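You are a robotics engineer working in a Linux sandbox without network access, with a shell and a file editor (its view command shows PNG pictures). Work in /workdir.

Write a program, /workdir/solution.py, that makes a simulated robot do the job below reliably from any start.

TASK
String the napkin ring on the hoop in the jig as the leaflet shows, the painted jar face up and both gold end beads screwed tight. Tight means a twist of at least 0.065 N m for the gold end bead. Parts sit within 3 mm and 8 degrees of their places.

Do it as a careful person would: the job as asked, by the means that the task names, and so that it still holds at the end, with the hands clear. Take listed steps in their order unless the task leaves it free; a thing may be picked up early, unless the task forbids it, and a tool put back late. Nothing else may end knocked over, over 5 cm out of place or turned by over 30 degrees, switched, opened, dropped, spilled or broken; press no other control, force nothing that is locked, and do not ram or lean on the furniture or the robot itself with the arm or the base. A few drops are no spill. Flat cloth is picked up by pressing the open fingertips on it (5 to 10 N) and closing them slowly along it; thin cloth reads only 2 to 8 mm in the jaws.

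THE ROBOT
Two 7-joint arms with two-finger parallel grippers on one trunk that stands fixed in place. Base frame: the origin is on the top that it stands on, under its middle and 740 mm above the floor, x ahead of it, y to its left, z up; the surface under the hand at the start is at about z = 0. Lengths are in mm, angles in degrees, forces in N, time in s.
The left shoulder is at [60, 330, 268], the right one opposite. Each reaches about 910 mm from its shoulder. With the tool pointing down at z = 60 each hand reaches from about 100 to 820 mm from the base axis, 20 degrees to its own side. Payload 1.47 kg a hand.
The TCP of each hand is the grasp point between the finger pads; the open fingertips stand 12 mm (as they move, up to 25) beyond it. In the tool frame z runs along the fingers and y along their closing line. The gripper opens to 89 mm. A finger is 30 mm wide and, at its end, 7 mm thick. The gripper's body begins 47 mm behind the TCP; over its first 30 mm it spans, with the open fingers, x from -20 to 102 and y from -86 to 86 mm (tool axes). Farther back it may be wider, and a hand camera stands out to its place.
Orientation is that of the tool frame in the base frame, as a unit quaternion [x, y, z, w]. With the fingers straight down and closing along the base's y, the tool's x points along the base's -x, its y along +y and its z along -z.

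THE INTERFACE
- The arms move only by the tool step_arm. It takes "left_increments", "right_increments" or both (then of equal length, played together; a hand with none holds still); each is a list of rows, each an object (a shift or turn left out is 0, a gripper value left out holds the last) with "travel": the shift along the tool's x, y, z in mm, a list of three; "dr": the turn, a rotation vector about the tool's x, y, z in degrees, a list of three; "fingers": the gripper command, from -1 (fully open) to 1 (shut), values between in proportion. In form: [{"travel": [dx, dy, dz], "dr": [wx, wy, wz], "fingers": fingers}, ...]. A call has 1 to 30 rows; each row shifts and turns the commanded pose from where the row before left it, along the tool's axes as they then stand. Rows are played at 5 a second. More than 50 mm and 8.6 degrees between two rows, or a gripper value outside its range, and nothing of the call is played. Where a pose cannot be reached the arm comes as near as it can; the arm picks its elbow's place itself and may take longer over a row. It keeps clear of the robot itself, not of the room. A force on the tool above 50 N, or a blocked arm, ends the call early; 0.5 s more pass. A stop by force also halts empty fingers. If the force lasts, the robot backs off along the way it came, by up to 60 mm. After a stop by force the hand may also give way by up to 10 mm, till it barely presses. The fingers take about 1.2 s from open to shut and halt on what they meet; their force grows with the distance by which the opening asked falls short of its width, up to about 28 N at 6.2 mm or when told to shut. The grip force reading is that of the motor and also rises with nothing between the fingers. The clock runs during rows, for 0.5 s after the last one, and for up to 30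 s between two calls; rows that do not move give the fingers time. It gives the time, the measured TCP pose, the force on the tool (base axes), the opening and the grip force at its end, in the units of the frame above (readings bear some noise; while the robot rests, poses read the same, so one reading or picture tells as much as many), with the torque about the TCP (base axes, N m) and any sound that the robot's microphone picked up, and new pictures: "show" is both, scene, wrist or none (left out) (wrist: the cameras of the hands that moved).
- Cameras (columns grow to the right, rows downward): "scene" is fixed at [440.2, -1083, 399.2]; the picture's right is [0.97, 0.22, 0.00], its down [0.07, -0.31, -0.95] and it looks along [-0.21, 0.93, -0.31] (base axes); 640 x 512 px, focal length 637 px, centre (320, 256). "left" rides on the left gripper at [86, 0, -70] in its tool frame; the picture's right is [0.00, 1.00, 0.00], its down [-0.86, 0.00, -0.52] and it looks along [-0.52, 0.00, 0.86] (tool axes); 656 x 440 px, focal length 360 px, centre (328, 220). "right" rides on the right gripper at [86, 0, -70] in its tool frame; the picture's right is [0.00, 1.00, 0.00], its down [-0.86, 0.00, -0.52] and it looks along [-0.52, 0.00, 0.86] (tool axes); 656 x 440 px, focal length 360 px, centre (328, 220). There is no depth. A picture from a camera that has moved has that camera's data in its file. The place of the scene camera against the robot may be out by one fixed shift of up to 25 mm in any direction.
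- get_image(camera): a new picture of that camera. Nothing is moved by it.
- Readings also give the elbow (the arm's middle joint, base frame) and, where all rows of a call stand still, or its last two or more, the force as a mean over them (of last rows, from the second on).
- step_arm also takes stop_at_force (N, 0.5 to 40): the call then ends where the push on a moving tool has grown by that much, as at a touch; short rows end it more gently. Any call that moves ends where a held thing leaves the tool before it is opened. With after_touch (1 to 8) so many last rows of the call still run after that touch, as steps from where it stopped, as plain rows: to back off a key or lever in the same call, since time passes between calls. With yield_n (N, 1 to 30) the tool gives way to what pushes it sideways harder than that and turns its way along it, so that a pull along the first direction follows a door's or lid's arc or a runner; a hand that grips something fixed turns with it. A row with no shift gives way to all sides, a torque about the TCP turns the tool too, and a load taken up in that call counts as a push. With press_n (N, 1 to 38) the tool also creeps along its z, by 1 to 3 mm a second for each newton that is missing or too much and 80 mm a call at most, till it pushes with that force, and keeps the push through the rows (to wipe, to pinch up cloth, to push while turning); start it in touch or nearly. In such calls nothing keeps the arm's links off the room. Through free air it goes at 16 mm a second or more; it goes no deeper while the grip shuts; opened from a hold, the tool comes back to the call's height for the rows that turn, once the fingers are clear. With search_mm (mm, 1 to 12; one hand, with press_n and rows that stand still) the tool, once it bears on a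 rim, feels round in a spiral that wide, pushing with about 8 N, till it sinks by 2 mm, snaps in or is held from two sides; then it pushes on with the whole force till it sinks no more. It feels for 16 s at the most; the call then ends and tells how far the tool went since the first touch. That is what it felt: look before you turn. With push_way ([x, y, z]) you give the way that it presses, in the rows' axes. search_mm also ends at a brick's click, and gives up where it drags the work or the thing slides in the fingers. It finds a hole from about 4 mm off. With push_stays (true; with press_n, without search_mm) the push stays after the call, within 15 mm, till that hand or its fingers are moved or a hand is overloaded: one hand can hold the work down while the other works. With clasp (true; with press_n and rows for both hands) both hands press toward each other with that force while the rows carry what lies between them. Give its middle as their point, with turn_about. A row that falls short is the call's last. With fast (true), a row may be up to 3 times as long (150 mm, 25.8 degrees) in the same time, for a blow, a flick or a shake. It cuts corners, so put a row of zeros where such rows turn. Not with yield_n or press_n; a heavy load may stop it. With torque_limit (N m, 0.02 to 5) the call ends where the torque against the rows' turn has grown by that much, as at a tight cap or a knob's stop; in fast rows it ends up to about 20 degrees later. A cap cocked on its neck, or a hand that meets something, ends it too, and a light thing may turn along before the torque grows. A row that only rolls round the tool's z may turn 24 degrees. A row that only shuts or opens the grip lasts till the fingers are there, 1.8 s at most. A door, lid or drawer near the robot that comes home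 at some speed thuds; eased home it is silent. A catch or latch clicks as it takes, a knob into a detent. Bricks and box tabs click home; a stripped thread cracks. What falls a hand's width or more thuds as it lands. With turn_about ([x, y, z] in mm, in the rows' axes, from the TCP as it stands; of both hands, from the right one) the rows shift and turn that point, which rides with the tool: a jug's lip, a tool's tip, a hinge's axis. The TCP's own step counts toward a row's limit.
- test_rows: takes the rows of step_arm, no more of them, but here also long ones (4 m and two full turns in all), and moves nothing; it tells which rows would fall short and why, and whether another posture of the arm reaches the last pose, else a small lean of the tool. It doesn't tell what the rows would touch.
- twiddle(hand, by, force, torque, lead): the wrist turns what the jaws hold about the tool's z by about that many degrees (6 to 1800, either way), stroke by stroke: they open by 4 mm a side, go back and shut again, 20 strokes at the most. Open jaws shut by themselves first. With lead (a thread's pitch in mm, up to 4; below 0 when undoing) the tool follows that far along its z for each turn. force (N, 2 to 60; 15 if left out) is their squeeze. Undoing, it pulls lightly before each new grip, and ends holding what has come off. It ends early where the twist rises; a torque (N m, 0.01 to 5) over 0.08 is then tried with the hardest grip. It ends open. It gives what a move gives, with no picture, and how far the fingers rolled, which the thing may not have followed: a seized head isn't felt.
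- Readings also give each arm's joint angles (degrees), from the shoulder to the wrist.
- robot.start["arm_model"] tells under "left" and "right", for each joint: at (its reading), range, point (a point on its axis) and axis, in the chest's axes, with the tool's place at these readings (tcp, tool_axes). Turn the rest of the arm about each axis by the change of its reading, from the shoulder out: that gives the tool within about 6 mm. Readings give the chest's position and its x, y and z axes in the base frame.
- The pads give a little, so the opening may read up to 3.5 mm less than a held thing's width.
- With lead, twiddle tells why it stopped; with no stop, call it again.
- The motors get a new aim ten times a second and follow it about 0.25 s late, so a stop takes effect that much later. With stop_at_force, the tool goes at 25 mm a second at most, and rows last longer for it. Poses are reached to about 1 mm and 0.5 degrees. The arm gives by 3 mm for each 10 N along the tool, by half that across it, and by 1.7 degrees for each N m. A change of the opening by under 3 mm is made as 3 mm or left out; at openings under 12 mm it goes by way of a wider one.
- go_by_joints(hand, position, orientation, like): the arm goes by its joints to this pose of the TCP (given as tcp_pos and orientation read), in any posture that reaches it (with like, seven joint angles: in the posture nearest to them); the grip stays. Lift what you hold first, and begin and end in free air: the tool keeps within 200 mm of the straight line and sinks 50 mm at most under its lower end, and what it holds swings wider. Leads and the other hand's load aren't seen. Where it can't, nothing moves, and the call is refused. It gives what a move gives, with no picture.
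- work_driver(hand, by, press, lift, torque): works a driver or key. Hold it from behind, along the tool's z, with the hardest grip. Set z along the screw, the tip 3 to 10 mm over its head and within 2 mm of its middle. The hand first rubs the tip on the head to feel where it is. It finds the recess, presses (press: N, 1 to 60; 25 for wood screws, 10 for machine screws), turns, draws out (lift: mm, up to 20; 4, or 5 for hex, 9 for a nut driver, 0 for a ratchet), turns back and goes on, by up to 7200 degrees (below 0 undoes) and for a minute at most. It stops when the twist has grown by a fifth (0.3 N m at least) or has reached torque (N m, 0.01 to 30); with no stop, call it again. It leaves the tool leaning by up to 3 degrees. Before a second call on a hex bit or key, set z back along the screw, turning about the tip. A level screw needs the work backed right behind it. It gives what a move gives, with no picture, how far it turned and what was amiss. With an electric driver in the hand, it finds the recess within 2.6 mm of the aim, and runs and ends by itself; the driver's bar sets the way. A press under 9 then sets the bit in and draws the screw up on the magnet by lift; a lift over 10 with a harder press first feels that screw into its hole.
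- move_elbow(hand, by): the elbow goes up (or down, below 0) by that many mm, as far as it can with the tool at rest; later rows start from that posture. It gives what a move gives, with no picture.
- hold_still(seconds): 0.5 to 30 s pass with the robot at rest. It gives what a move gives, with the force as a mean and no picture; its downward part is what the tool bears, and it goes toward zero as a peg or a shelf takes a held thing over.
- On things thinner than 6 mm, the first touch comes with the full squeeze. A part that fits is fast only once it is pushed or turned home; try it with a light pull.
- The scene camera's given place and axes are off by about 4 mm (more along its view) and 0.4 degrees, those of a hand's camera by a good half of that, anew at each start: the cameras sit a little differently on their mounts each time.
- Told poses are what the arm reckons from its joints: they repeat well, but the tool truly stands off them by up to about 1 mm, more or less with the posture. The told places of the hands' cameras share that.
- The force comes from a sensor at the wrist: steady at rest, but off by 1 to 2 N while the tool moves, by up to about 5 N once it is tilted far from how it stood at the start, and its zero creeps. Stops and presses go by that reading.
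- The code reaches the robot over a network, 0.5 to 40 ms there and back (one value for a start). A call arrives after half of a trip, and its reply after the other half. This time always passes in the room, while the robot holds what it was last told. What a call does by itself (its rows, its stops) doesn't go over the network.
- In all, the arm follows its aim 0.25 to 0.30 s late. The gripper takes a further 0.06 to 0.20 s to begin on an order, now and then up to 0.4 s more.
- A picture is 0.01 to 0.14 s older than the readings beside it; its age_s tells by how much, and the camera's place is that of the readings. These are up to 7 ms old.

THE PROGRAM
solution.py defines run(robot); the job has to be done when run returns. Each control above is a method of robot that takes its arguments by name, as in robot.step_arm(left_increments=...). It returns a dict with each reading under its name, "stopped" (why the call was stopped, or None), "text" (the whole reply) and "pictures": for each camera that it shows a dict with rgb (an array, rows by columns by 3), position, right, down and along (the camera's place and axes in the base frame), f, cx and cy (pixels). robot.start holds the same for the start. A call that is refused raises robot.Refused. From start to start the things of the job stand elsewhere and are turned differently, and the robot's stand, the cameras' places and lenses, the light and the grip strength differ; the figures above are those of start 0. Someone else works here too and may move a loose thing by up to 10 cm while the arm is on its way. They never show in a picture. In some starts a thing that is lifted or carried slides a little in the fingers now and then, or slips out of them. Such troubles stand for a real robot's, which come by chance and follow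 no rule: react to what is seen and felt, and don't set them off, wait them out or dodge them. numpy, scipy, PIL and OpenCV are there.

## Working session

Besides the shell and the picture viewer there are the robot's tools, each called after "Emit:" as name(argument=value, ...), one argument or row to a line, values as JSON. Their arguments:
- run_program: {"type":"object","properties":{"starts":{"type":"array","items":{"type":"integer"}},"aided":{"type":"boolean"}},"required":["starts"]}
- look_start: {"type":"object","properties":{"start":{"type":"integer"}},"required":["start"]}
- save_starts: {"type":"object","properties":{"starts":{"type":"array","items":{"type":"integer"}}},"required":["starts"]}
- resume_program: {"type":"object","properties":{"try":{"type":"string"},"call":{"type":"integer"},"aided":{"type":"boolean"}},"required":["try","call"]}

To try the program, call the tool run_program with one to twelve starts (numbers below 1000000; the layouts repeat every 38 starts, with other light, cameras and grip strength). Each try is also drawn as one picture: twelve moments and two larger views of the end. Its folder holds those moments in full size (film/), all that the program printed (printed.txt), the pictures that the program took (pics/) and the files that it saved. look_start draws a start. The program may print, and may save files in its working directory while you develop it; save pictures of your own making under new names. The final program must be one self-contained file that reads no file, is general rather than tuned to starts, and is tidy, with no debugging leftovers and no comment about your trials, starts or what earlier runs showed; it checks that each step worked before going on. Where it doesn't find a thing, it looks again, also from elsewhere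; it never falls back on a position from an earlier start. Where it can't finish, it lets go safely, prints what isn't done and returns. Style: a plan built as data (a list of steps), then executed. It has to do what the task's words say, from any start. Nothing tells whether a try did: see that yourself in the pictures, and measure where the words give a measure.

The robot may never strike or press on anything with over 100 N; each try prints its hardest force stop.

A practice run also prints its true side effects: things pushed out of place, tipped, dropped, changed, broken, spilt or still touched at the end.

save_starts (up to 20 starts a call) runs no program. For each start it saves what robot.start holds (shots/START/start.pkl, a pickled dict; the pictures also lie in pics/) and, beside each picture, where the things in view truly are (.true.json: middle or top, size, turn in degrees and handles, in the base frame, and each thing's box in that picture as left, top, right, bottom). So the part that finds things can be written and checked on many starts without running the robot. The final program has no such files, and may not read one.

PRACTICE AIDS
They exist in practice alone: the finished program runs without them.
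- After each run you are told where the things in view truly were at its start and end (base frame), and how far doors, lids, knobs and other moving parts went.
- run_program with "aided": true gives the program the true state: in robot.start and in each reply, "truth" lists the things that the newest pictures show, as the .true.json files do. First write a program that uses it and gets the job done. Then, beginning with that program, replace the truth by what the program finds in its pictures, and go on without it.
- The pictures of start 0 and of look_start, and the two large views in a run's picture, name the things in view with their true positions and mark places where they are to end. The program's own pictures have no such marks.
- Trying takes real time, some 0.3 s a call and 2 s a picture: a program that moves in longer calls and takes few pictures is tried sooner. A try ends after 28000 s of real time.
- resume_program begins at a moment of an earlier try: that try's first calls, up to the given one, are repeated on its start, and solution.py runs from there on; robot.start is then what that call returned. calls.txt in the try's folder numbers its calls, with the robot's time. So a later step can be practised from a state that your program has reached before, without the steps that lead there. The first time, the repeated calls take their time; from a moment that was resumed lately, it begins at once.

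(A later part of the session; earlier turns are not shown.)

```bash
cd /workdir; cat src/c1_view.py src/c2_find.py
```

```text
# ---------------------------------------------------------------- pictures

CAMERA_AT = np.array([86.0, 0.0, -70.0])
CAMERA_TILT = 31.27
CAMERA_AXES = np.array([[0.0, 1, 0], [-1, 0, 0], [0, 0, 1]]) @ turn("y", CAMERA_TILT)
TABLE_HUE = np.array([-0.14, 0.11])


def sample(image, uv):
    """An image's values at pixel places of any shape; NaN outside it."""
    rows = np.float32(uv - 0.5).reshape(-1, uv.shape[-2], 2)
    values = cv2.remap(image, rows, None, cv2.INTER_LINEAR, borderValue=(np.nan,) * 4)
    return values.reshape(uv.shape[:-1] + image.shape[2:])


class View:
    """A picture with its camera. Its tones are brightness and two hues, as logarithms relative to the table."""

    def __init__(self, picture, at, axes, table=None):
        self.at, self.axes, self.f = at, axes, picture["f"]
        self.middle = np.array([picture["cx"], picture["cy"]])
        self.rgb = np.float32(picture["rgb"])
        r, g, b = np.log(self.rgb + 6).transpose(2, 0, 1)
        tones = np.dstack([0.3 * r + 0.55 * g + 0.15 * b, r - g, b - g])
        self.table = self.table_tone(tones, table)
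        self.tones = np.float32(tones - self.table)

    @staticmethod
    def table_tone(tones, known):
        few = cv2.blur(tones, (5, 5))[::4, ::4].reshape(-1, 3)
        hue = TABLE_HUE if known is None else known[1:]
        for spread in (0.2, 0.12, 0.07) if known is None else (0.1, 0.06):
            like = few[(norm(few[:, 1:] - hue) < spread) & (few[:, 0] > 4.1)]
            if len(like) < 600:
                return np.r_[4.9, TABLE_HUE] if known is None else known
            hue = np.median(like[:, 1:], 0)
        return np.r_[np.percentile(like[:, 0], 60), hue]

    def project(self, points):
        local = (points - self.at) @ self.axes.T
        depth = local[..., 2:]
        return np.where(depth > 20, self.middle + self.f * local[..., :2] / np.maximum(depth, 20), -1e4)

    def at_points(self, points, image=None):
        return sample(self.tones if image is None else image, self.project(points))

    def way_to(self, point):
        return unit(point - self.at)

    def slide(self, point, z):
        """The point at height z that shows at the same pixel."""
        return self.at + (point - self.at) * (z - self.at[2]) / (point[2] - self.at[2])

    def facing(self, point):
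        """Two unit vectors square to the line of sight to a point."""
        way = self.way_to(point)
        right = unit(np.cross(self.axes[1], way))
        return np.array([right, np.cross(way, right)])

    def hide(self, corners):
        """Blanks the convex body with these corners."""
        uv = self.project(corners)
        uv = np.int32(np.round(uv[uv[:, 0] > -1e4]))
        if len(uv):
            covered = cv2.fillConvexPoly(np.zeros(self.rgb.shape[:2], np.uint8), cv2.convexHull(uv), 1) > 0
            self.tones[covered] = self.rgb[covered] = np.nan


def find_edges(image, uv, normals, reach, rising=False):
    """How far along each normal the nearest strong edge lies (pixels), and how strong it is."""
    steps = np.arange(-reach - 2, reach + 2.01, 0.25)
    profile = sample(image, uv[:, None] + steps[:, None] * normals[:, None]).reshape(len(uv), len(steps), -1)
    slope = ndimage.gaussian_filter1d(profile, 2.5, axis=1, order=1, truncate=3)[:, 7:-7] * 4
    slope = np.nan_to_num(slope[..., 0] if rising else norm(slope))
    steps, rows = steps[7:-7], np.arange(len(uv))
    peak = 1 + np.argmax((slope * np.exp(-0.4 * (steps / reach) ** 2))[:, 1:-1], 1)
    before, top, after = slope[rows, peak - 1], slope[rows, peak], slope[rows, peak + 1]
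    shift = np.clip(0.5 * (before - after) / np.minimum(before - 2 * top + after, -1e-9), -2, 2)
    return steps[peak] + 0.25 * shift, np.where(np.isnan(profile).any((1, 2)), 0, top)


def fit_outline(outline, images, guess, spread, reaches, weak, rising=False):
    """Fits an outline to the edges in images. outline(x) gives, for each image, the pixel places of
    its points and of points a little further along it. Returns x and the share of points on an edge."""
    x, guess, spread = (np.array(a, float) for a in (guess, guess, spread))
    for reach in reaches:
        targets, normals, weights = [], [], []
        for image, (uv, further) in zip(images, outline(x)):
            normal = unit(further - uv) @ [[0, -1], [1, 0]]
            offset, strength = find_edges(image, uv, normal, reach, rising)
            targets.append(uv + offset[:, None] * normal)
            normals.append(normal)
            weights.append(np.clip(strength / weak - 1, 0, 1))
        targets, normals, weights = map(np.concatenate, (targets, normals, weights))

        def misses(x):
            return np.sum((np.vstack([uv for uv, _ in outline(x)]) - targets) * normals, 1)

        miss = misses(x)
        slopes = np.column_stack([(misses(x + step) - miss) / step.sum() for step in np.diag(spread) * 0.01])
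        change = np.zeros(len(x))
        for width in np.geomspace(reach, 0.15 * reach + 0.2, 8):
            weighted = slopes.T * weights / (1 + ((miss + slopes @ change) / width) ** 2) ** 2
            change = -np.linalg.solve(weighted @ slopes + np.diag(spread ** -2.0),
                                      weighted @ miss + (x - guess) / spread ** 2)
        x = x + change
    return x, np.mean((np.abs(misses(x)) < 0.9) & (weights > 0))


class Mount:
    """How the camera truly sits on the hand, found from where the open fingers show in its pictures."""

    EDGES = np.array([[[15, -52.29, 2], [15, -52.22, 9.5]],
                      [[15, -50.5, 11.05], [15, -47, 11.05]],
                      [[11, -44.4, 10.7], [-10, -44.4, 10.6]],
                      [[-14.06, -44.4, 6], [-14.02, -44.4, -12]]], float)

    def __init__(self):
        self.at, self.axes, self.table, self.known = CAMERA_AT, CAMERA_AXES, None, False

    @staticmethod
    def placed(x):
        return CAMERA_AT + x[:3], CAMERA_AXES @ Rotation.from_rotvec(x[3:], degrees=True).as_matrix()

    def calibrate(self, pictures):
        edges = np.vstack([self.EDGES, self.EDGES[:, ::-1] * [1, -1, 1]])
        points = np.vstack([np.linspace(a, b, 12) for a, b in edges])
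        further = points + np.repeat(unit(edges[:, 1] - edges[:, 0]), 12, 0)
        camera = View(pictures[0], CAMERA_AT, CAMERA_AXES)

        def outline(x):
            camera.at, camera.axes = self.placed(x)
            return [(camera.project(points), camera.project(further))] * len(pictures)

        images = [np.float32(picture["rgb"]).mean(2) for picture in pictures]
        darkest = ndimage.gaussian_filter(np.minimum(np.mean(images, 0), 90), 1.5)
        spread = np.array([3, 3, 3, 0.05, 0.05, 0.2])
        shifts = grid(*[np.arange(-6, 6.1, 1.0)] * 3)
        scores = []
        for shift in shifts:
            uv, ahead = outline(np.r_[shift, 0, 0, 0])[0]
            out = 2.5 * unit(ahead - uv) @ [[0, -1], [1, 0]]
            scores.append(np.nansum(sample(darkest, uv + out) - sample(darkest, uv - out)))
        guess = np.r_[shifts[np.argmax(scores)], 0, 0, 0]
        x, share = fit_outline(outline, images, guess, spread, (4, 2, 1.5), 4.0, rising=True)
        self.at, self.axes = self.placed(x)
        self.known = share > 0.6
        return self.known

    def view(self, picture, p, R, opening):
        view = View(picture, p + R @ self.at, self.axes @ R.T, self.table)
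        self.table = view.table
        for low, high in hand_boxes(opening)[4:]:
            view.hide(p + grid(*zip(low - 0.4, high + 0.4)) @ R.T)
        return view



# ---------------------------------------------------------------- finding things from above

# Mean and spread of each material's tones.
TONES = {"table": ((-0.1, 0.0, 0.0), (0.45, 0.045, 0.045)),
         "floor": ((-0.2, 0.60, -0.45), (0.6, 0.15, 0.15)),
         "wood": ((-0.05, 0.33, -0.43), (0.3, 0.06, 0.07)),
         "jig": ((-0.58, 0.35, -0.30), (0.2, 0.06, 0.06)),
         "brass": ((0.15, 0.25, -0.65), (0.4, 0.10, 0.20)),
         "ink": ((-0.15, 0.08, 0.22), (0.3, 0.06, 0.16)),
         "white": ((0.28, 0.16, -0.16), (0.18, 0.05, 0.045)),
         "blue": ((-0.52, 0.07, 0.09), (0.2, 0.045, 0.05)),
         "gold": ((-0.22, 0.31, -0.88), (0.3, 0.08, 0.22)),
         "pink": ((-0.2, 0.70, 0.10), (0.25, 0.10, 0.08))}
RADIUS = {"blue": 9.0, "white": 9.0, "pink": 9.0, "gold": 7.0}
AREA = np.array([[-60.0, -660.0], [980.0, 660.0]])
POSTS = np.array([[-35.0, 0.0, 81.0], [35.0, 0.0, 81.0]])
STAND = np.array([[x, y, z] for x in (-210, 210) for y, z in ((-96.5, 0), (96.5, 0), (38.5, 265))], float)
BOARDS = {"bead board": ((75, 52), grid([-50, 0, 50], [-26, 26], [0])),
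          "medallion board": ((60, 62), grid([-35, 35], [-27, 27], [0]))}


def likeness(tones, *kinds, slack=(1, 1, 1)):
    """From 0 to 1: how well tones match the best of these materials."""
    misses = [(tones - np.float32(mean)) ** 2 @ np.float32(np.multiply(spread, slack) ** -2)
              for mean, spread in map(TONES.get, kinds)]
    return np.nan_to_num(np.exp(-0.2 * np.min(misses, 0)))


def patch(x, y, hollow=(0, 0)):
    """Points that fill a rectangle, given by its half sides, but for a hollow in its middle."""
    points = grid(np.arange(1 - x, x, 2), np.arange(1 - y, y, 2))
    return points[(np.abs(points) > hollow).any(1)]


def disc(radius, hollow=0.0):
    points = grid(*[np.arange(-int(radius), radius + 0.1)] * 2)
    return points[(norm(points) <= radius) & (norm(points) >= hollow)]


class Chart:
    """Maps of the table top, merged from several views."""

    def __init__(self, views, step, area=AREA):
        self.views, self.step, self.corner = views, step, area[0]
        xs, ys = (np.arange(low, high, step) for low, high in area.T)
        self.points = grid(xs, ys, [0]).reshape(len(xs), len(ys), 3)
        self.layers = {}

    def tones(self, z):
        """What the views show at height z, on average."""
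        if z not in self.layers:
            shown = np.array([view.at_points(self.points + z * UP) for view in self.views])
            count = np.float32(np.sum(~np.isnan(shown), 0))
            self.layers[z] = np.nansum(shown, 0) / np.where(count > 0, count, np.nan)
        return self.layers[z]

    def map(self, z, *kinds):
        return likeness(self.tones(z), *kinds)

    def solid(self, z):
        """Where no view sees through height z to the table or the floor."""
        shown = np.array([view.at_points(self.points + z * UP) for view in self.views])
        return (1 - likeness(shown, "table", "floor").max(0)) * ~np.isnan(shown[..., 0]).all(0)

    def mean(self, image, points, yaw=0.0):
        """At every place, a map's mean over a pattern of points round it."""
        cells = points @ turn("z", yaw)[:2, :2].T / self.step
        half = int(np.abs(cells).max()) + 1
        kernel = np.histogram2d(*cells.T, bins=[np.arange(-half - 0.5, half + 1)] * 2)[0]
        return cv2.filter2D(image, -1, kernel / len(points), borderType=cv2.BORDER_CONSTANT)

    def peak(self, score):
        return self.points[np.unravel_index(np.argmax(score), score.shape)].copy(), score.max()

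    def match(self, parts, yaws):
        """The place and turn at which a thing's parts (map, points, weight) fit best, and how well."""
        def best(yaw):
            at, score = self.peak(sum(weight * self.mean(image, points, yaw) for image, points, weight in parts))
            return Frame(at, yaw), score

        coarse = max(map(best, yaws), key=lambda found: found[1])[0].yaw
        return max(map(best, coarse + np.linspace(-0.6, 0.6, 7) * (yaws[1] - yaws[0])), key=lambda found: found[1])

    def inside(self, frame, x, y):
        return (np.abs(frame.local(self.points)[..., :2]) < [x, y]).all(-1)


def find_stand(views):
    chart = Chart(views, 5.0)
    low, high = chart.solid(0), chart.solid(240)
    rim = patch(230, 116, (212, 98))
    return chart.match([(low, patch(210, 96), 1), (low, patch(210, 10) - [0, 86], 0.5),
                        (low, rim[rim[:, 1] < 0], -1), (high, patch(205, 6) + [0, 30], 0.5)], np.arange(0, 360, 6))


def find_jig(chart):
    dark, brass = chart.map(28, "jig"), chart.map(2, "brass")
    plates = np.vstack([patch(8, 11) + [x, 0] for x in (-61, 61)])
    return chart.match([(dark, patch(49, 18), 1), (dark, patch(65, 34, (55, 24)), -1), (brass, plates, 0.7)],
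                       np.arange(0, 180, 6))


def find_boards(chart):
    wood, table, found = chart.map(8, "wood"), chart.map(8, "table"), {}
    while len(found) < len(BOARDS):
        fits = {name: chart.match([(wood, patch(x, y), 0.5), (wood - table, patch(x, y, (x - 8, y - 8)), 0.25),
                                   (table - wood, patch(x + 8, y + 8, (x, y)), 0.25)], np.arange(0, 180, 6))
                for name, ((x, y), _) in BOARDS.items() if name not in found}
        name = max(fits, key=lambda name: fits[name][1])
        found[name] = fits[name]
        wood = np.where(chart.inside(fits[name][0], *BOARDS[name][0]), 0, wood)
    return found


def find_medallion(chart):
    eyelets = np.vstack([disc(7) + [x, 0] for x in (-35, 35)])
    fits = []
    for z in (24, 4):
        white, ink = chart.map(z, "white"), chart.map(z, "ink")
        gold = likeness(chart.tones(z), "gold", slack=(3, 2, 1)) - chart.map(z, "wood", "table")
        frame, score = chart.match([(ink, disc(14), 1), (white, disc(25, 20), 1), (white + ink, disc(38, 31), -1),
                                    (gold, eyelets, 0.5)], np.arange(0, 180, 10))
        fits.append((Frame(frame.at + z * UP, frame.yaw), score))
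    return max(fits, key=lambda found: found[1])


def find_beads(chart, kind, taken):
    """Likely places of beads of a kind, with their scores, best first; none within the mask taken."""
    radius, heights, scores = RADIUS[kind], (7, 15, 22), []
    around = [disc(3.5) + way[:2] * (radius + 7) for way in ring(8)]
    for z in heights:
        tones = chart.tones(z)
        like = likeness(cv2.GaussianBlur(tones, (3, 3), 1), kind)
        alike, ground = (np.sort([chart.mean(image, side) for side in around], 0)
                         for image in (like, likeness(tones, "table", "wood")))
        scores.append((chart.mean(like, disc(radius - 2)) - alike[-2]) * np.clip(2 * ground[3:6].mean(0), 0, 1))
    score, found = np.where(taken, 0, np.max(scores, 0)), []
    while score.max() > 0.1 and len(found) < 5:
        at, value = chart.peak(score)
        here = norm(chart.points - at)
        found.append((at + heights[np.argmax(np.array(scores)[:, here == 0])] * UP, value))
        score[here < 1.7 * radius] = 0
    return found
```

```bash
cd /workdir; cat src/c3_close.py src/d_arm.py src/e_bench.py
```

```text
# ---------------------------------------------------------------- measuring things from near by

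WAYS = all_ways(1500)
SHADE = (4, 1.6, 1.6)
MARKS = {"blue": 8.8, "white": 7.4, "gold": 5.1}  # how far from a bead's middle its pattern or its hole shows


def ball_map(view, kind, guess):
    """For a square facing the camera round a guess, half a mm a cell: how well a bead's colour and rim show there."""
    radius, steps = RADIUS[kind], np.arange(-32, 32.1, 0.5)
    square = guess + grid(steps, steps).reshape(len(steps), -1, 2) @ view.facing(guess)
    cells = grid(steps, steps)[:, ::-1].reshape(len(steps), -1, 2) * 2 + len(steps) / 2
    rgb = cv2.GaussianBlur(view.at_points(square, view.rgb), (3, 3), 0.7)
    like = likeness(cv2.GaussianBlur(view.at_points(square), (11, 11), 2.5), kind, slack=SHADE)
    colour = rim = 0
    for way in ring(40)[:, :2] * 2:
        inner, outer, beyond = (sample(rgb, cells + way * (radius + r)) for r in (-0.7, 0.7, 2.1))
        rim += np.nan_to_num(np.tanh(norm(outer - inner) / 30) - 0.7 * np.tanh(norm(beyond - outer) / 30))
        colour += np.nan_to_num(sample(like, cells + way * radius * 0.6) - sample(like, cells + way * (radius + 3)))
    return np.float32(np.dstack([colour, rim]) / 40)


def spot_ball(views, kind, guess, reach):
    """Where, within reach of a guess, the views best show a bead of this kind, and how clear its colour is."""
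    maps, best = [ball_map(view, kind, guess) for view in views], guess
    for span in (np.array(reach), np.minimum(reach, 1.5)):
        places = best + grid(*[np.linspace(-r, r, 2 * int(np.clip(r, 5, 15)) + 1) for r in span])
        shown = 0
        for view, image in zip(views, maps):
            sight = places - view.at
            flat = sight * (norm(guess - view.at) / (sight @ view.way_to(guess)))[:, None] @ view.facing(guess).T
            shown += np.nan_to_num(sample(image, flat[:, ::-1] * 2 + len(image) / 2)) / len(views)
        index = np.argmax(shown @ [0.7, 1.0] - 0.003 * norm(places - guess))
        best = places[index]
    return best, shown[index]


def fit_ball(views, kind, guess, spread):
    """A bead's middle from its outline in the views, and the share of the outline that shows."""
    circle = ring(48)[:, :2]

    def outline(at):
        rims = [view.project(at + RADIUS[kind] * circle @ view.facing(at)) for view in views]
        return [(rim, np.roll(rim, -1, 0) - np.roll(rim, 1, 0) + rim) for rim in rims]

    return fit_outline(outline, [view.rgb for view in views], guess, spread, (2, 1.5), 2.5)


def surface(view, kind, at):
    """A bead's brightness, less its slow changes, in each of WAYS, and how squarely the view shows each."""
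    way = view.way_to(at)
    centre = fit_ball([view], kind, spot_ball([view], kind, at, (2, 2, 2))[0], (1, 1, 1))[0]
    centre -= way * ((centre - at) @ way)
    light = view.at_points(centre + MARKS[kind] * WAYS)[:, 0]
    weight = np.clip((WAYS @ -way - 0.3) / 0.3, 0, 1) * ~np.isnan(light)
    light = np.nan_to_num(light)
    light = np.minimum(light, np.percentile(light[weight > 0], 50 if kind == "gold" else 90))
    near = np.exp(7 * (WAYS @ WAYS.T)) * weight
    return light - near @ light / near.sum(1), weight


def find_hole(surfaces, kind):
    """The way that a bead's hole opens, and how clearly: a dark spot, or the axis of the blue bead's lattice."""
    cosines = np.clip(WAYS @ WAYS.T, -1, 1)
    light, weight = sum(a * b for a, b in surfaces), sum(b for _, b in surfaces)
    if kind == "blue":
        east = unit(np.cross(UP, WAYS))
        around = np.exp(5j * np.arctan2(np.cross(WAYS, east) @ WAYS.T, east @ WAYS.T))
        across, band = K * np.arcsin(cosines), np.abs(cosines) < 0.93
        waves = [(band * np.cos(n * across) * around ** n) @ light / weight.sum() for n in (1, 2)]
        spins = np.exp(2j * np.pi * np.arange(24) / 24)
        global DBG; DBG=waves
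        score = -np.real(np.outer(waves[0], spins) + B * np.outer(waves[1], spins ** 2)).min(1)
    else:
        cap = (cosines if kind == "gold" else np.abs(cosines)) > np.cos(1.5 / MARKS[kind])
        score = -(cap @ light) / (cap @ weight + 0.5 * cap.sum(1) / (1 + (kind != "gold")))
    global SC; SC=score
    return WAYS[np.argmax(score)], score.max()
K=6.3;B=1.0

# ---------------------------------------------------------------- moving an arm

class Arm:
    """One arm: free moves by its joints round the obstacles, short moves in straight lines."""

    def __init__(self, robot, side, room):
        self.robot, self.side, self.room = robot, side, room
        self.sign = 1 if side == "left" else -1
        self.kinematics = Kinematics(robot.start, side)
        self.reply = robot.start
        self.aim = self.pose()
        self.load = np.zeros((0, 2, 3))
        self.mount = Mount()
        self.other, self.rest_posture, self.parked = None, None, False

    def read(self, name):
        return np.array(self.reply[f"{self.side}_{name}"], float)

    def pose(self):
        return self.read("tcp_pos"), Rotation.from_quat(self.read("orientation")).as_matrix()

    def joints(self):
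        return self.read("joint angles")

    def opening(self):
        return float(self.read("gripper_width"))

    def boxes(self, opening=None):
        return np.vstack([hand_boxes(self.opening() if opening is None else opening), self.load])

    def column(self):
        shoulder = self.kinematics.shoulder
        return np.vstack([rod(shoulder * [1, 1, 0], shoulder - 80 * UP, 54), balls(shoulder, 95),
                          balls(ring(36) * 59 + shoulder * [1, 1, 0] + 4 * UP, 7)])

    def body(self, q):
        """The whole arm in a posture, as an obstacle to the other one."""
        p, R, _, _ = self.kinematics.forward(q)
        hand = balls(p + np.array([[0, 0, -30], [40, 0, -90]]) @ R.T, 85)
        return np.vstack([self.column(), link_balls(self.kinematics, q), hand])

    def obstacles(self, without=()):
        """What the links and what the hand must keep clear of, with the other arm at its rest."""
        rest = self.other.rest_posture if self.other.rest_posture is not None else self.other.joints()
        cloud = np.vstack([self.room.cloud(without), self.other.body(rest)])
        return cloud, np.vstack([cloud, self.column()])

    def clearance(self, p, R, boxes, without=(), level=0.0):
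        return min(hand_gap(self.obstacles(without)[1], p, R, boxes, level))

    def link_gap(self, q, cloud):
        links = link_balls(self.kinematics, q)
        return min(ball_gap(links, cloud), (links[3:, 2] - links[3:, 3]).min())

    def posture(self, p, R, like=None):
        """The easiest posture for a pose that keeps the links clear, and its strain."""
        options = self.kinematics.inverse(p, R)
        if not len(options):
            return None, np.inf
        strain = self.kinematics.strain(options)
        cost = strain if like is None else strain + (norm(options - like) / 40) ** 2
        cloud = self.obstacles()[0]
        for i in np.argsort(cost)[:24]:
            if strain[i] < 9 and self.link_gap(options[i], cloud) > 8:
                return options[i], strain[i]
        return None, np.inf

    def gap(self, q, clouds, boxes):
        p, R, _, _ = self.kinematics.forward(q)
        return min(*hand_gap(clouds[1], p, R, boxes, self.room.level), self.link_gap(q, clouds[0]) + 6)

    def route(self, goal):
        """Postures that lead to the goal by straight, clear moves of the joints."""
        start, clouds, boxes = self.joints(), self.obstacles(), self.boxes()
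        wanted = min(14, self.gap(start, clouds, boxes) - 1.5, self.gap(goal, clouds, boxes) - 1.5)
        known = {}

        def clear(a, b):
            key = a.tobytes() + b.tobytes()
            if key not in known:
                count = int(np.abs(b - a) @ [11, 11, 6, 9, 4, 5, 2] / 12) + 2
                steps = np.linspace(a, b, count)[np.argsort(np.arange(count) * 0.618 % 1)]
                known[key] = all(self.gap(q, clouds, boxes) >= wanted for q in steps)
            return known[key]

        def ways_out(q):
            p, R, _, _ = self.kinematics.forward(q)
            inward = unit((self.kinematics.shoulder - p) * [1, 1, 0])
            stops = [p - 70 * R[:, 2]] + [p + (z - p[2]) * UP + pull * inward
                                          for z, pull in ((160, 0), (250, 0), (360, 0), (360, 100)) if z > p[2]]
            postures = (self.posture(stop, R, like=q)[0] for stop in stops)
            return [[]] + [[via] for via in postures if via is not None]

        if clear(start, goal):
            return [goal]
        middles = [[]] + [[self.rest_posture]] * (self.rest_posture is not None)
        paths = [[start] + a + b + c + [goal] for a in ways_out(start) for b in middles for c in ways_out(goal)]
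        for path in sorted(paths, key=lambda path: np.abs(np.diff(path, axis=0)).sum() + 10 * len(path)):
            if all(clear(a, b) for a, b in zip(path, path[1:])):
                return path[1:]
        raise Trouble("no clear way for the arm")

    def travel(self, goal):
        """Goes to a posture through free air."""
        if goal is not self.rest_posture:
            self.other.park()
        path = self.route(goal)
        self.parked = False
        for q in path:
            p, R, _, _ = self.kinematics.forward(q)
            try:
                self.reply = self.robot.go_by_joints(hand=self.side, position=p.tolist(), like=q.tolist(),
                                                     orientation=Rotation.from_matrix(R).as_quat().tolist())
            except self.robot.Refused as refusal:
                raise Trouble(f"the arm can't go there ({refusal})") from refusal
            arrived = not self.reply["stopped"] and norm(self.pose()[0] - p) < 4
            self.aim = (p, R) if arrived else self.pose()
            if not arrived:
                raise Trouble(f"the arm was held up ({self.reply['stopped']})")

    def go(self, p, R):
        q, _ = self.posture(p, R)
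        if q is None:
            raise Trouble("the pose is out of reach")
        self.travel(q)

    def park(self):
        if self.rest_posture is not None and not self.parked:
            self.travel(self.rest_posture)
            self.parked = True

    def rows(self, stops, pace):
        """Rows that shift the aim through the given points, by at most pace mm a row."""
        (p, R), rows = self.aim, []
        for stop in stops:
            count = int(np.ceil(norm(stop - p) / pace)) or 1
            rows += [{"travel": ((stop - p) @ R / count).tolist()} for _ in range(count)]
            p = stop
        return rows

    def reaches(self, stops):
        reply = self.robot.test_rows(**{f"{self.side}_increments": self.rows(stops, 40)})
        return "fall short" not in reply["text"]

    def step(self, rows, **options):
        self.reply = self.robot.step_arm(**{f"{self.side}_increments": rows}, **options)

    def shift(self, *stops, pace=20.0, **options):
        """Moves in straight lines without turning; tells whether a touch ended the move."""
        start, R = self.aim
        self.parked = False
        self.step(self.rows(stops, pace), **options)
        touched, end, here = bool(self.reply["stopped"]), stops[-1], self.pose()[0]
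        if touched or norm(here - end) > 4:
            way = unit(end - start)
            on_line = start + way * ((here - start) @ way)
            end = on_line if norm(on_line - here) < 2.5 else here
        self.aim = (end, R)
        return touched

    def fingers(self, opening):
        """Sets the opening; zero squeezes what is between the pads."""
        if opening == 0 or abs(opening - self.opening()) > 2:
            self.step([{"fingers": float(np.clip(1 - 2 * opening / OPEN, -1, 1))}, {}])

    def picture(self):
        return self.robot.get_image(camera=self.side)["pictures"][self.side]

    def look(self):
        return self.mount.view(self.picture(), *self.pose(), self.opening())


# ---------------------------------------------------------------- the bench and what lies on it

# Where the left camera stands for the survey (x, y), with the tool's yaw and lean; the right one mirrors it.
SURVEY = [(400, 440, -150, 25), (560, 290, -170, 31), (720, 110, 170, 31),
          (470, 60, 180, 25), (320, 130, -160, 10), (250, 60, -170, 20)]


@dataclass(eq=False)
class Bead:
    kind: str
    at: np.ndarray
    hole: np.ndarray = None


class Bench:
    """Both arms, and what is known of the things before them."""

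    def __init__(self, robot):
        self.room = Room()
        self.arms = [Arm(robot, side, self.room) for side in ("left", "right")]
        self.arms[0].other, self.arms[1].other = self.arms[::-1]
        self.jig = self.medallion = self.ground = None
        self.beads, self.tips, self.surveys = [], None, 0

    def get_ready(self):
        """Takes both hands above all that stands on the table, each to its rest."""
        self.room.level = 285
        for arm in self.arms:
            if arm.aim[0][2] < 330:
                arm.shift(np.r_[arm.aim[0][:2], 330], pace=30)
        for arm in self.arms:
            rest = arm.kinematics.shoulder * [1, 1, 0] + [220, arm.sign * 250, 350]
            posture = arm.posture(rest, tool_axes(-arm.sign * 150))[0]
            arm.travel(posture)
            arm.rest_posture, arm.parked = posture, True

    def overview(self):
        """Pictures of the whole table from above, each time from somewhat different places."""
        offset, views = turn("z", 140 * self.surveys)[:, 0] * 45 * (self.surveys > 0), []
        self.surveys += 1
        for arm in sorted(self.arms, key=lambda arm: arm.parked):
            arm.fingers(OPEN)
            shots = []
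            for x, y, yaw, lean in SURVEY:
                R = tool_axes(arm.sign * yaw, lean)
                with suppress(Trouble):
                    arm.go(np.array([x, arm.sign * y, 435.0]) + offset - R @ CAMERA_AT, R)
                    shots.append((arm.picture(), *arm.pose(), arm.opening()))
            if not arm.mount.known and not (shots and arm.mount.calibrate([shot[0] for shot in shots])):
                raise Trouble(f"the {arm.side} camera doesn't show its fingers")
            views += [arm.mount.view(*shot) for shot in shots]
        robot = [np.vstack([ring(12) * 70 + arm.kinematics.shoulder * [1, 1, z] for z in (0, 1.2)]) for arm in self.arms]
        robot += [np.vstack([ring(12) * 55, ring(12) * 55 + 40 * UP]), grid([-110, 85], [-30, 30], [75, 105])]
        for view, body in itertools.product(views, robot):
            view.hide(body)
        return views

    def survey(self):
        """Finds the leaflet, the jig, the boards and the loose parts."""
        self.read_overview(self.overview())

    def read_overview(self, views):
        def hide(corners):
            for view in views:
                view.hide(corners)

        things = {}
        stand, score = find_stand(views)
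        if score < 0.9:
            raise Trouble("the leaflet isn't in sight")
        if self.jig is None:
            jig, score = find_jig(Chart(views, 3.0))
            if score < 0.7:
                raise Trouble("the jig isn't in sight")
            self.jig, self.tips = jig, jig.place(POSTS)
        stand.yaw += 180 * (stand.local(self.jig.at)[1] > 0)
        slope = grid(np.linspace(-210, 210, 30), np.linspace(0, 1, 21))
        faces = [np.outer(slope[:, 0], [1, 0, 0]) + [0, y, 0] + np.outer(slope[:, 1], [0, 38.5 - y, 265]) for y in (-90, 90)]
        things["leaflet"] = balls(stand.place(np.vstack(faces)), 14)
        things["jig"] = np.vstack([balls(self.jig.place(block((-49, -18, 0), (49, 18, 30), 5)), 6),
                                   balls(self.jig.place(grid([-66, -58, 58, 66], [-8, 0, 8], [0])), 5)])
        hide(stand.place(STAND * [1.04, 1.08, 1.04]))
        hide(self.jig.place(grid([-50, 50], [-19, 19], [0, 31])))
        for tip in self.tips:
            hide(tip + grid([-9, 9], [-9, 9], [-50, 8]))

        chart, fine = Chart(views, 3.0), Chart(views, 2.0)
        taken = fine.inside(self.jig, 73, 18)
        medallion, score = find_medallion(chart)
        self.medallion = medallion if score > 1.0 else None
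        for name, (board, score) in find_boards(chart).items():
            (x, y), pegs = BOARDS[name]
            if self.medallion and name == "medallion board" and norm(medallion.at - board.at) < 45:
                board.yaw += 90 * np.round((medallion.yaw - board.yaw) / 90)
            if score > 0.45:
                things[name] = np.vstack([balls(board.place(block((-x, -y, 0), (x, y, 8), 4)), 4.3),
                                          balls(board.place(pegs + 10 * UP), 5), balls(board.place(pegs + 19 * UP), 4)])
        if self.medallion:
            things["medallion"] = medallion_balls(medallion)
            hide(medallion.place(np.vstack([ring(16) * 30, grid([-43, 43], [-7, 7], [0])])))
            taken |= fine.inside(medallion, 44, 8) | fine.inside(medallion, 24, 24)
        self.beads = []
        for kind in RADIUS:
            for rank, (at, score) in enumerate(find_beads(fine, kind, taken)):
                self.beads.append(Bead(kind, at))
                if score > (0.25 if rank < 2 else 0.5):
                    things[self.beads[-1]] = balls(at, RADIUS[kind] + 2)
        for post, tip in enumerate(self.tips):
            things[post] = self.room.things.get(post, rod(tip - 48 * UP, tip - 2 * UP, 4))
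        self.room.things, self.room.level = {"trunk": trunk(), **things}, 20
        self.ground = chart.points[chart.mean(chart.map(0, "table"), disc(45)) > 0.6]

    def look_at(self, point, gain, own):
        """A close view of a point, from the open side that gain rates highest; None where no side gains."""
        options = []
        for azimuth, rise, distance in grid(np.arange(0, 360, 20), (22, 35, 50, 65, 85), (140, 190, 250)):
            way = turn("z", azimuth) @ turn("y", -rise)[:, 0]
            R = tool_axes(azimuth + 180, rise + CAMERA_TILT - 90)
            worth = gain(way) * np.sqrt(140 / distance)
            for arm in self.arms:
                change = angle(R[:, 1], arm.aim[1][:, 1]) / 1800 + 0.3 * arm.parked
                span = norm((point - arm.kinematics.shoulder)[:2])
                options.append((worth * (1 - change - abs(span - 420) / 1000), arm, point + distance * way, R))
        cloud = self.room.cloud([own])
        for worth, arm, eye, R in sorted(options, key=lambda option: -option[0]):
            if worth <= 0:
                break
            p = eye - R @ CAMERA_AT
            if in_sight(cloud, eye, point, 5) and arm.clearance(p, R, hand_boxes(OPEN), level=12) > 12:
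                posture, strain = arm.posture(p, R)
                if strain < 5:
                    with suppress(Trouble):
                        arm.travel(posture)
                        arm.fingers(OPEN)
                        return arm.look()
        return None


def medallion_balls(frame):
    points = np.vstack([ring(24) * 25, ring(12) * 15, [[0, 0, 0]], grid([-38, -32, 32, 38], [-3, 3], [0])])
    return balls(frame.place(points - 2.5 * UP), 4)
```

```bash
cd /workdir; cat src/z_dev.py src/x2.py ld2.py tab.py; cat src/x_lib.py; cat grip.py | head -80
```

```text
import pickle, time, traceback
np.set_printoptions(suppress=True,linewidth=200,precision=2)
LOG=[]; TAG=['']; TRUTH={}
def _picture(self):
    r=self.robot.get_image(camera=self.side); pic=r['pictures'][self.side]
    small=dict(pic); small['rgb']=cv2.imencode('.png',pic['rgb'])[1]
    LOG.append(dict(tag=TAG[0],side=self.side,pic=small,pose=self.pose(),opening=self.opening(),truth=r.get('truth'),mount=self.mount,t=self.reply['t']))
    for t in r.get('truth') or []: TRUTH[t['name'],tuple(t['centre'])]=t
    return pic
Arm.picture=_picture
def save_log():
    for e in LOG: m=e['mount']; e['mount']=(m.at,m.axes,m.table)
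    pickle.dump(LOG,open('log.pkl','wb'))
def run(robot):
    b=Bench(robot)
    try:
        b.get_ready(); TAG[0]='survey'; b.survey()
        T=list(TRUTH.values())
        for t in T:
            kind=t['name'].split()[0]
            if kind not in('blue','white','gold'): continue
            c=np.array(t['centre'],float); cand=[x for x in b.beads if x.kind==kind]
            own=min(cand,key=lambda x:norm(x.at-c)); print(kind,c,t['tilt'],'rank',cand.index(own),own.at-c)
            if not (t['tilt'] or kind!='white' and c[0]%2): continue
            w=(WAYS[:,2]>-0.6)*1.0
            for n in range(6):
                TAG[0]=f"{kind} {c[0]:.0f},{c[1]:.0f}"; t0=time.process_time()
                vis=lambda way: np.clip((WAYS@way-0.35)/0.25,0,1)
                v=b.look_at(c,lambda way: w@vis(way)/1500,own)
                if v is None: print('none'); break
                w=w*(1-0.8*vis(-v.way_to(c)))
    finally: save_log()
import pickle,glob,os,sys,warnings
exec(''.join(open('/workdir/src/'+f).read() for f in ('a_head.py','b_geom.py','c1_view.py','c2_find.py','c3_close.py','d_arm.py','e_bench.py')))
import dv
np.set_printoptions(suppress=True,linewidth=200,precision=2)
def entries(run): return pickle.load(open(f'/workdir/runs/{run}/log.pkl','rb'))
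def mkview(e):
    m=Mount(); m.at,m.axes,m.table=e['mount']; pic=dict(e['pic']); pic['rgb']=cv2.imdecode(pic['rgb'],1)
    v=m.view(pic,*e['pose'],e['opening']); v.e=e; v.raw=pic['rgb']; return v
def groups(run,pred=lambda tag:tag!='survey'):
    G={}
    for e in entries(run):
        if pred(e['tag']): G.setdefault(e['tag'],[]).append(e)
    return G
def face(v,c,half=13,n=130):
    a=(np.arange(n)-(n-1)/2)/n*2*half
    P=c+grid(a,a)[:,::-1].reshape(n,n,2)@v.facing(c)
    return np.uint8(np.clip(np.nan_to_num(cv2.remap(np.float32(v.raw),np.float32(v.project(P)-0.5),None,cv2.INTER_CUBIC)),0,255))
def true_hole(t): return -UP if not t['tilt'] else None
import json,pickle,sys
import numpy as np
for s in map(int,sys.argv[1:]):
    d=pickle.load(open(f'shots/{s}/start.pkl','rb'))
    T={}
    for c in ['scene','left','right']:
        for t in json.load(open(f'shots/{s}/pics/000_{c}.true.json'))['things']:
            T[(t['name'],tuple(t['centre']))]=t
    print('==',s,'L',d['left_tcp_pos'],'R',d['right_tcp_pos'],'cam',d['pictures']['scene']['position'])
    print('  '+'; '.join(f"{k[0].replace(' bead','').replace('napkin ring ','')} {int(t['centre'][0])},{int(t['centre'][1])},{int(t['centre'][2])} y{int(t['yaw'])}"+(f" t{t['tilt']}" if t['tilt'] else '') for k,t in sorted(T.items())))

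import pickle
LOG=[]
def T(robot,arm,name=None):
    r=robot.get_image(camera=arm.side)
    return [t for t in r['truth'] if name is None or name in t['name']]
def show(arm,tag=''):
    r=arm.reply
    print(tag,'t%.1f'%r['t'],'p',arm.read('tcp_pos'),'F',arm.read('wrist_force'),'M',arm.read('moment'),'w',arm.opening(),'g',arm.read('finger_force'),r['stopped'])
def snap(arm,tag):
    r=arm.robot.get_image(camera=arm.side)
    LOG.append((tag,arm.side,r['pictures'][arm.side],{k:v for k,v in arm.reply.items() if k not in('pictures','truth')},r.get('truth')))
    return r
def save(): pickle.dump(LOG,open('log.pkl','wb'))
def setup(robot):
    room=Room(); room.level=285
    L,Rr=Arm(robot,'left',room),Arm(robot,'right',room); L.other,Rr.other=Rr,L
    for arm in (L,Rr):
        p=arm.aim[0]
        if p[2]<330: arm.shift(np.array([p[0],p[1],330]),pace=30)
    for arm,s in ((L,1),(Rr,-1)):
        q,_=arm.posture(arm.kinematics.shoulder*[1,1,0]+[220,s*250,350],tool_axes(-s*150))
        arm.travel(q); arm.rest_posture=q; arm.parked=True
    room.level=0
    return room,L,Rr
def furnish(room,leaf,hoop):
    f=Frame(np.array([leaf[0],leaf[1],0.]),leaf[2])
    pts=[[x,-96.5+u*135,u*265] for x in np.linspace(-205,205,28) for u in np.linspace(0.03,1,20)]
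    room.things['leaf']=balls(f.place(np.array(pts)+[0,8,0]),14)
    h=Frame(np.array([hoop[0],hoop[1],0.]),hoop[2])
    room.things['jig']=balls(h.place(block((-49,-18,0),(49,18,30),5)),6)
    room.things['posts']=np.vstack([rod(h.place([s*35,0,30]),h.place([s*35,0,80]),3) for s in(-1,1)])
    return h
def best(arm,p,yaws,lean=0):
    o=[]
    for y in yaws:
        R=tool_axes(y,lean); q,s=arm.posture(p,R)
        if q is not None:
            g=hand_gap(arm.obstacles()[1],p,R,arm.boxes(30),-99)[0]
            o.append((s+(99 if g<5 else 0),y))
    return tool_axes(min(o)[1],lean)
def pick(arm,c,yaws=range(0,360,15),deep=20.5,op=32,lean=0,R=None):
    c=np.array(c,float)
    if R is None: R=best(arm,c+deep*UP,yaws,lean)
    p=c-deep*R[:,2]
    arm.go(p+70*UP,R); arm.fingers(op)
    arm.shift(p+12*UP); arm.shift(p,pace=5,stop_at_force=6); show(arm,'down')
    arm.fingers(0); show(arm,'shut')
    arm.shift(p+15*UP,pace=5); arm.shift(p+90*UP); show(arm,'up')
    return R
def tr(r,*names): print('   ',[(t['name'][:5],t['centre'],t['yaw'],t['tilt']) for t in r['truth'] if any(n in t['name'] for n in names)])
def txt(arm):
    print('   |',' '.join(l for l in arm.reply['text'].split('\n') if not l.startswith(('left_','right_','chest'))))
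def resumed(robot):
    room=Room()
    L,Rr=Arm(robot,'left',room),Arm(robot,'right',room); L.other,Rr.other=Rr,L
    for arm,s in ((L,1),(Rr,-1)):
        q,_=arm.posture(arm.kinematics.shoulder*[1,1,0]+[220,s*250,350],tool_axes(-s*150))
        arm.rest_posture=q; arm.parked=norm(arm.joints()-q)<3
    return room,L,Rr
from dv import *
import glob
from scipy.spatial.transform import Rotation
L=pickle.load(open(sorted(glob.glob('runs/*'))[-1]+'/log.pkl','rb'))
ims=[]
for i,r in enumerate(L[:3]):
    pic=r['pictures']['scene']; p=np.array(r['right_tcp_pos']); R=Rotation.from_quat(r['right_orientation']).as_matrix()
    g=np.arange(-110,110,0.5); z=np.arange(-190,40,0.5)
    e=R[:,1] if i<2 else R[:,0]
    P=p+g[None,:,None]*e+z[:,None,None]*R[:,2]
    uv=proj(pic,P).astype(np.float32)
    im=cv2.remap(pic['rgb'],uv[...,0],uv[...,1],cv2.INTER_CUBIC)
    im=(255*(im/255.)**0.6).astype(np.uint8)
    for a in range(-100,110,20): cv2.line(im,(int((a+110)*2),0),(int((a+110)*2),460),(0,255,0) if a else (255,0,0),1)
    for a in range(-180,40,20): cv2.line(im,(0,int((a+190)*2)),(440,int((a+190)*2)),(0,255,0) if a else (255,0,0),1)
    ims.append(im); print(r['right_gripper_width'])
sheet(ims,3,'v/a.png')
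```

View /workdir/start0/pics/000_scene.png

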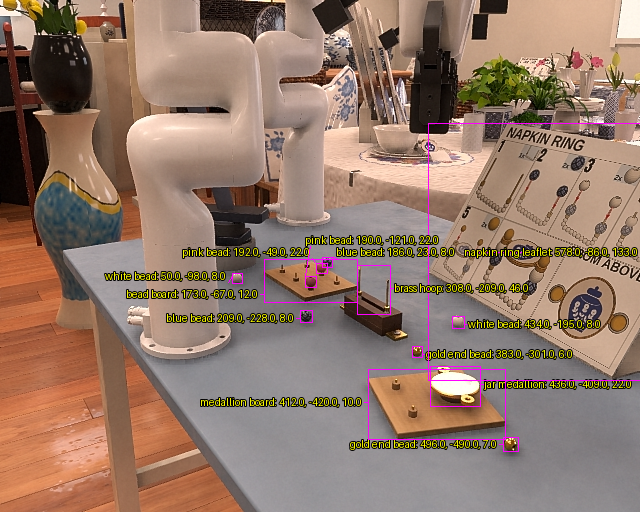

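```bash
cd /workdir; ls v | head -100; ls runs; ls shots | tr '\n' ' '; cat dv.py; cat ld.py
```

```text
a.png
b.png
lg.png
m1.png
o.png
u.png
002_start1
004_start0
005_start0
006_start18
007_start18
008_start18
009_start18
010_start114
010_start115
010_start116
010_start117
010_start118
010_start120
010_start123
010_start125
010_start128
010_start129
010_start130
010_start132
011_start2
012_start2
013_start2
014_start2
015_start2
016_start2
017_start2
018_start11
018_start14
018_start15
018_start18
0 1 10 11 12 13 14 15 16 17 18 19 2 20 21 22 23 24 25 26 27 28 29 3 30 31 32 33 34 35 36 37 38 39 4 5 6 7 8 9 import numpy as np, cv2, pickle
def proj(pic,P):
    d=np.asarray(P,float)-pic['position']
    z=d@pic['along']
    return np.stack([pic['cx']+pic['f']*(d@pic['right'])/z, pic['cy']+pic['f']*(d@pic['down'])/z],-1)
def virt(pic,c,half,n=200):
    # view straight at c
    d=np.asarray(c,float)-pic['position']; L=np.linalg.norm(d); a=d/L
    r=np.cross(a,[0,0,1.]); r/=np.linalg.norm(r); dn=np.cross(a,r)
    g=(np.arange(n)-(n-1)/2)/n*2*half
    P=np.asarray(c)+g[None,:,None]*r+g[:,None,None]*dn
    uv=proj(pic,P).astype(np.float32)
    return cv2.remap(pic['rgb'],uv[...,0]-0.5,uv[...,1]-0.5,cv2.INTER_CUBIC)
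def sheet(ims,cols,out,labels=None):
    ims=[np.ascontiguousarray(i[:,:,::-1]) if i.ndim==3 else np.dstack([i]*3) for i in ims]
    if labels:
        for i,l in zip(ims,labels): cv2.putText(i,str(l),(2,12),0,0.42,(0,255,255),1)
    H=max(i.shape[0] for i in ims); W=max(i.shape[1] for i in ims)
    ims=[np.pad(i,((0,H-i.shape[0]),(0,W-i.shape[1]),(0,0))) for i in ims]
    while len(ims)%cols: ims.append(ims[0]*0)
    cv2.imwrite(out,np.vstack([np.hstack(ims[i:i+cols]) for i in range(0,len(ims),cols)]))
import pickle,glob,os
import dv
np.set_printoptions(suppress=True,linewidth=200,precision=2)
def load(f):
    log,truth,st=pickle.load(open(f,'rb')); views=[]
    for side in ('left','right'):
        m=Mount(); m.calibrate([p for s,p,r in log if s==side])
        for s,p,r in log:
            if s==side: views.append(m.view(p,np.array(r[s+'_tcp_pos']),Rotation.from_quat(r[s+'_orientation']).as_matrix(),88.8))
    return views,truth
FILES=sorted(glob.glob('runs/010_*/log.pkl'))
```

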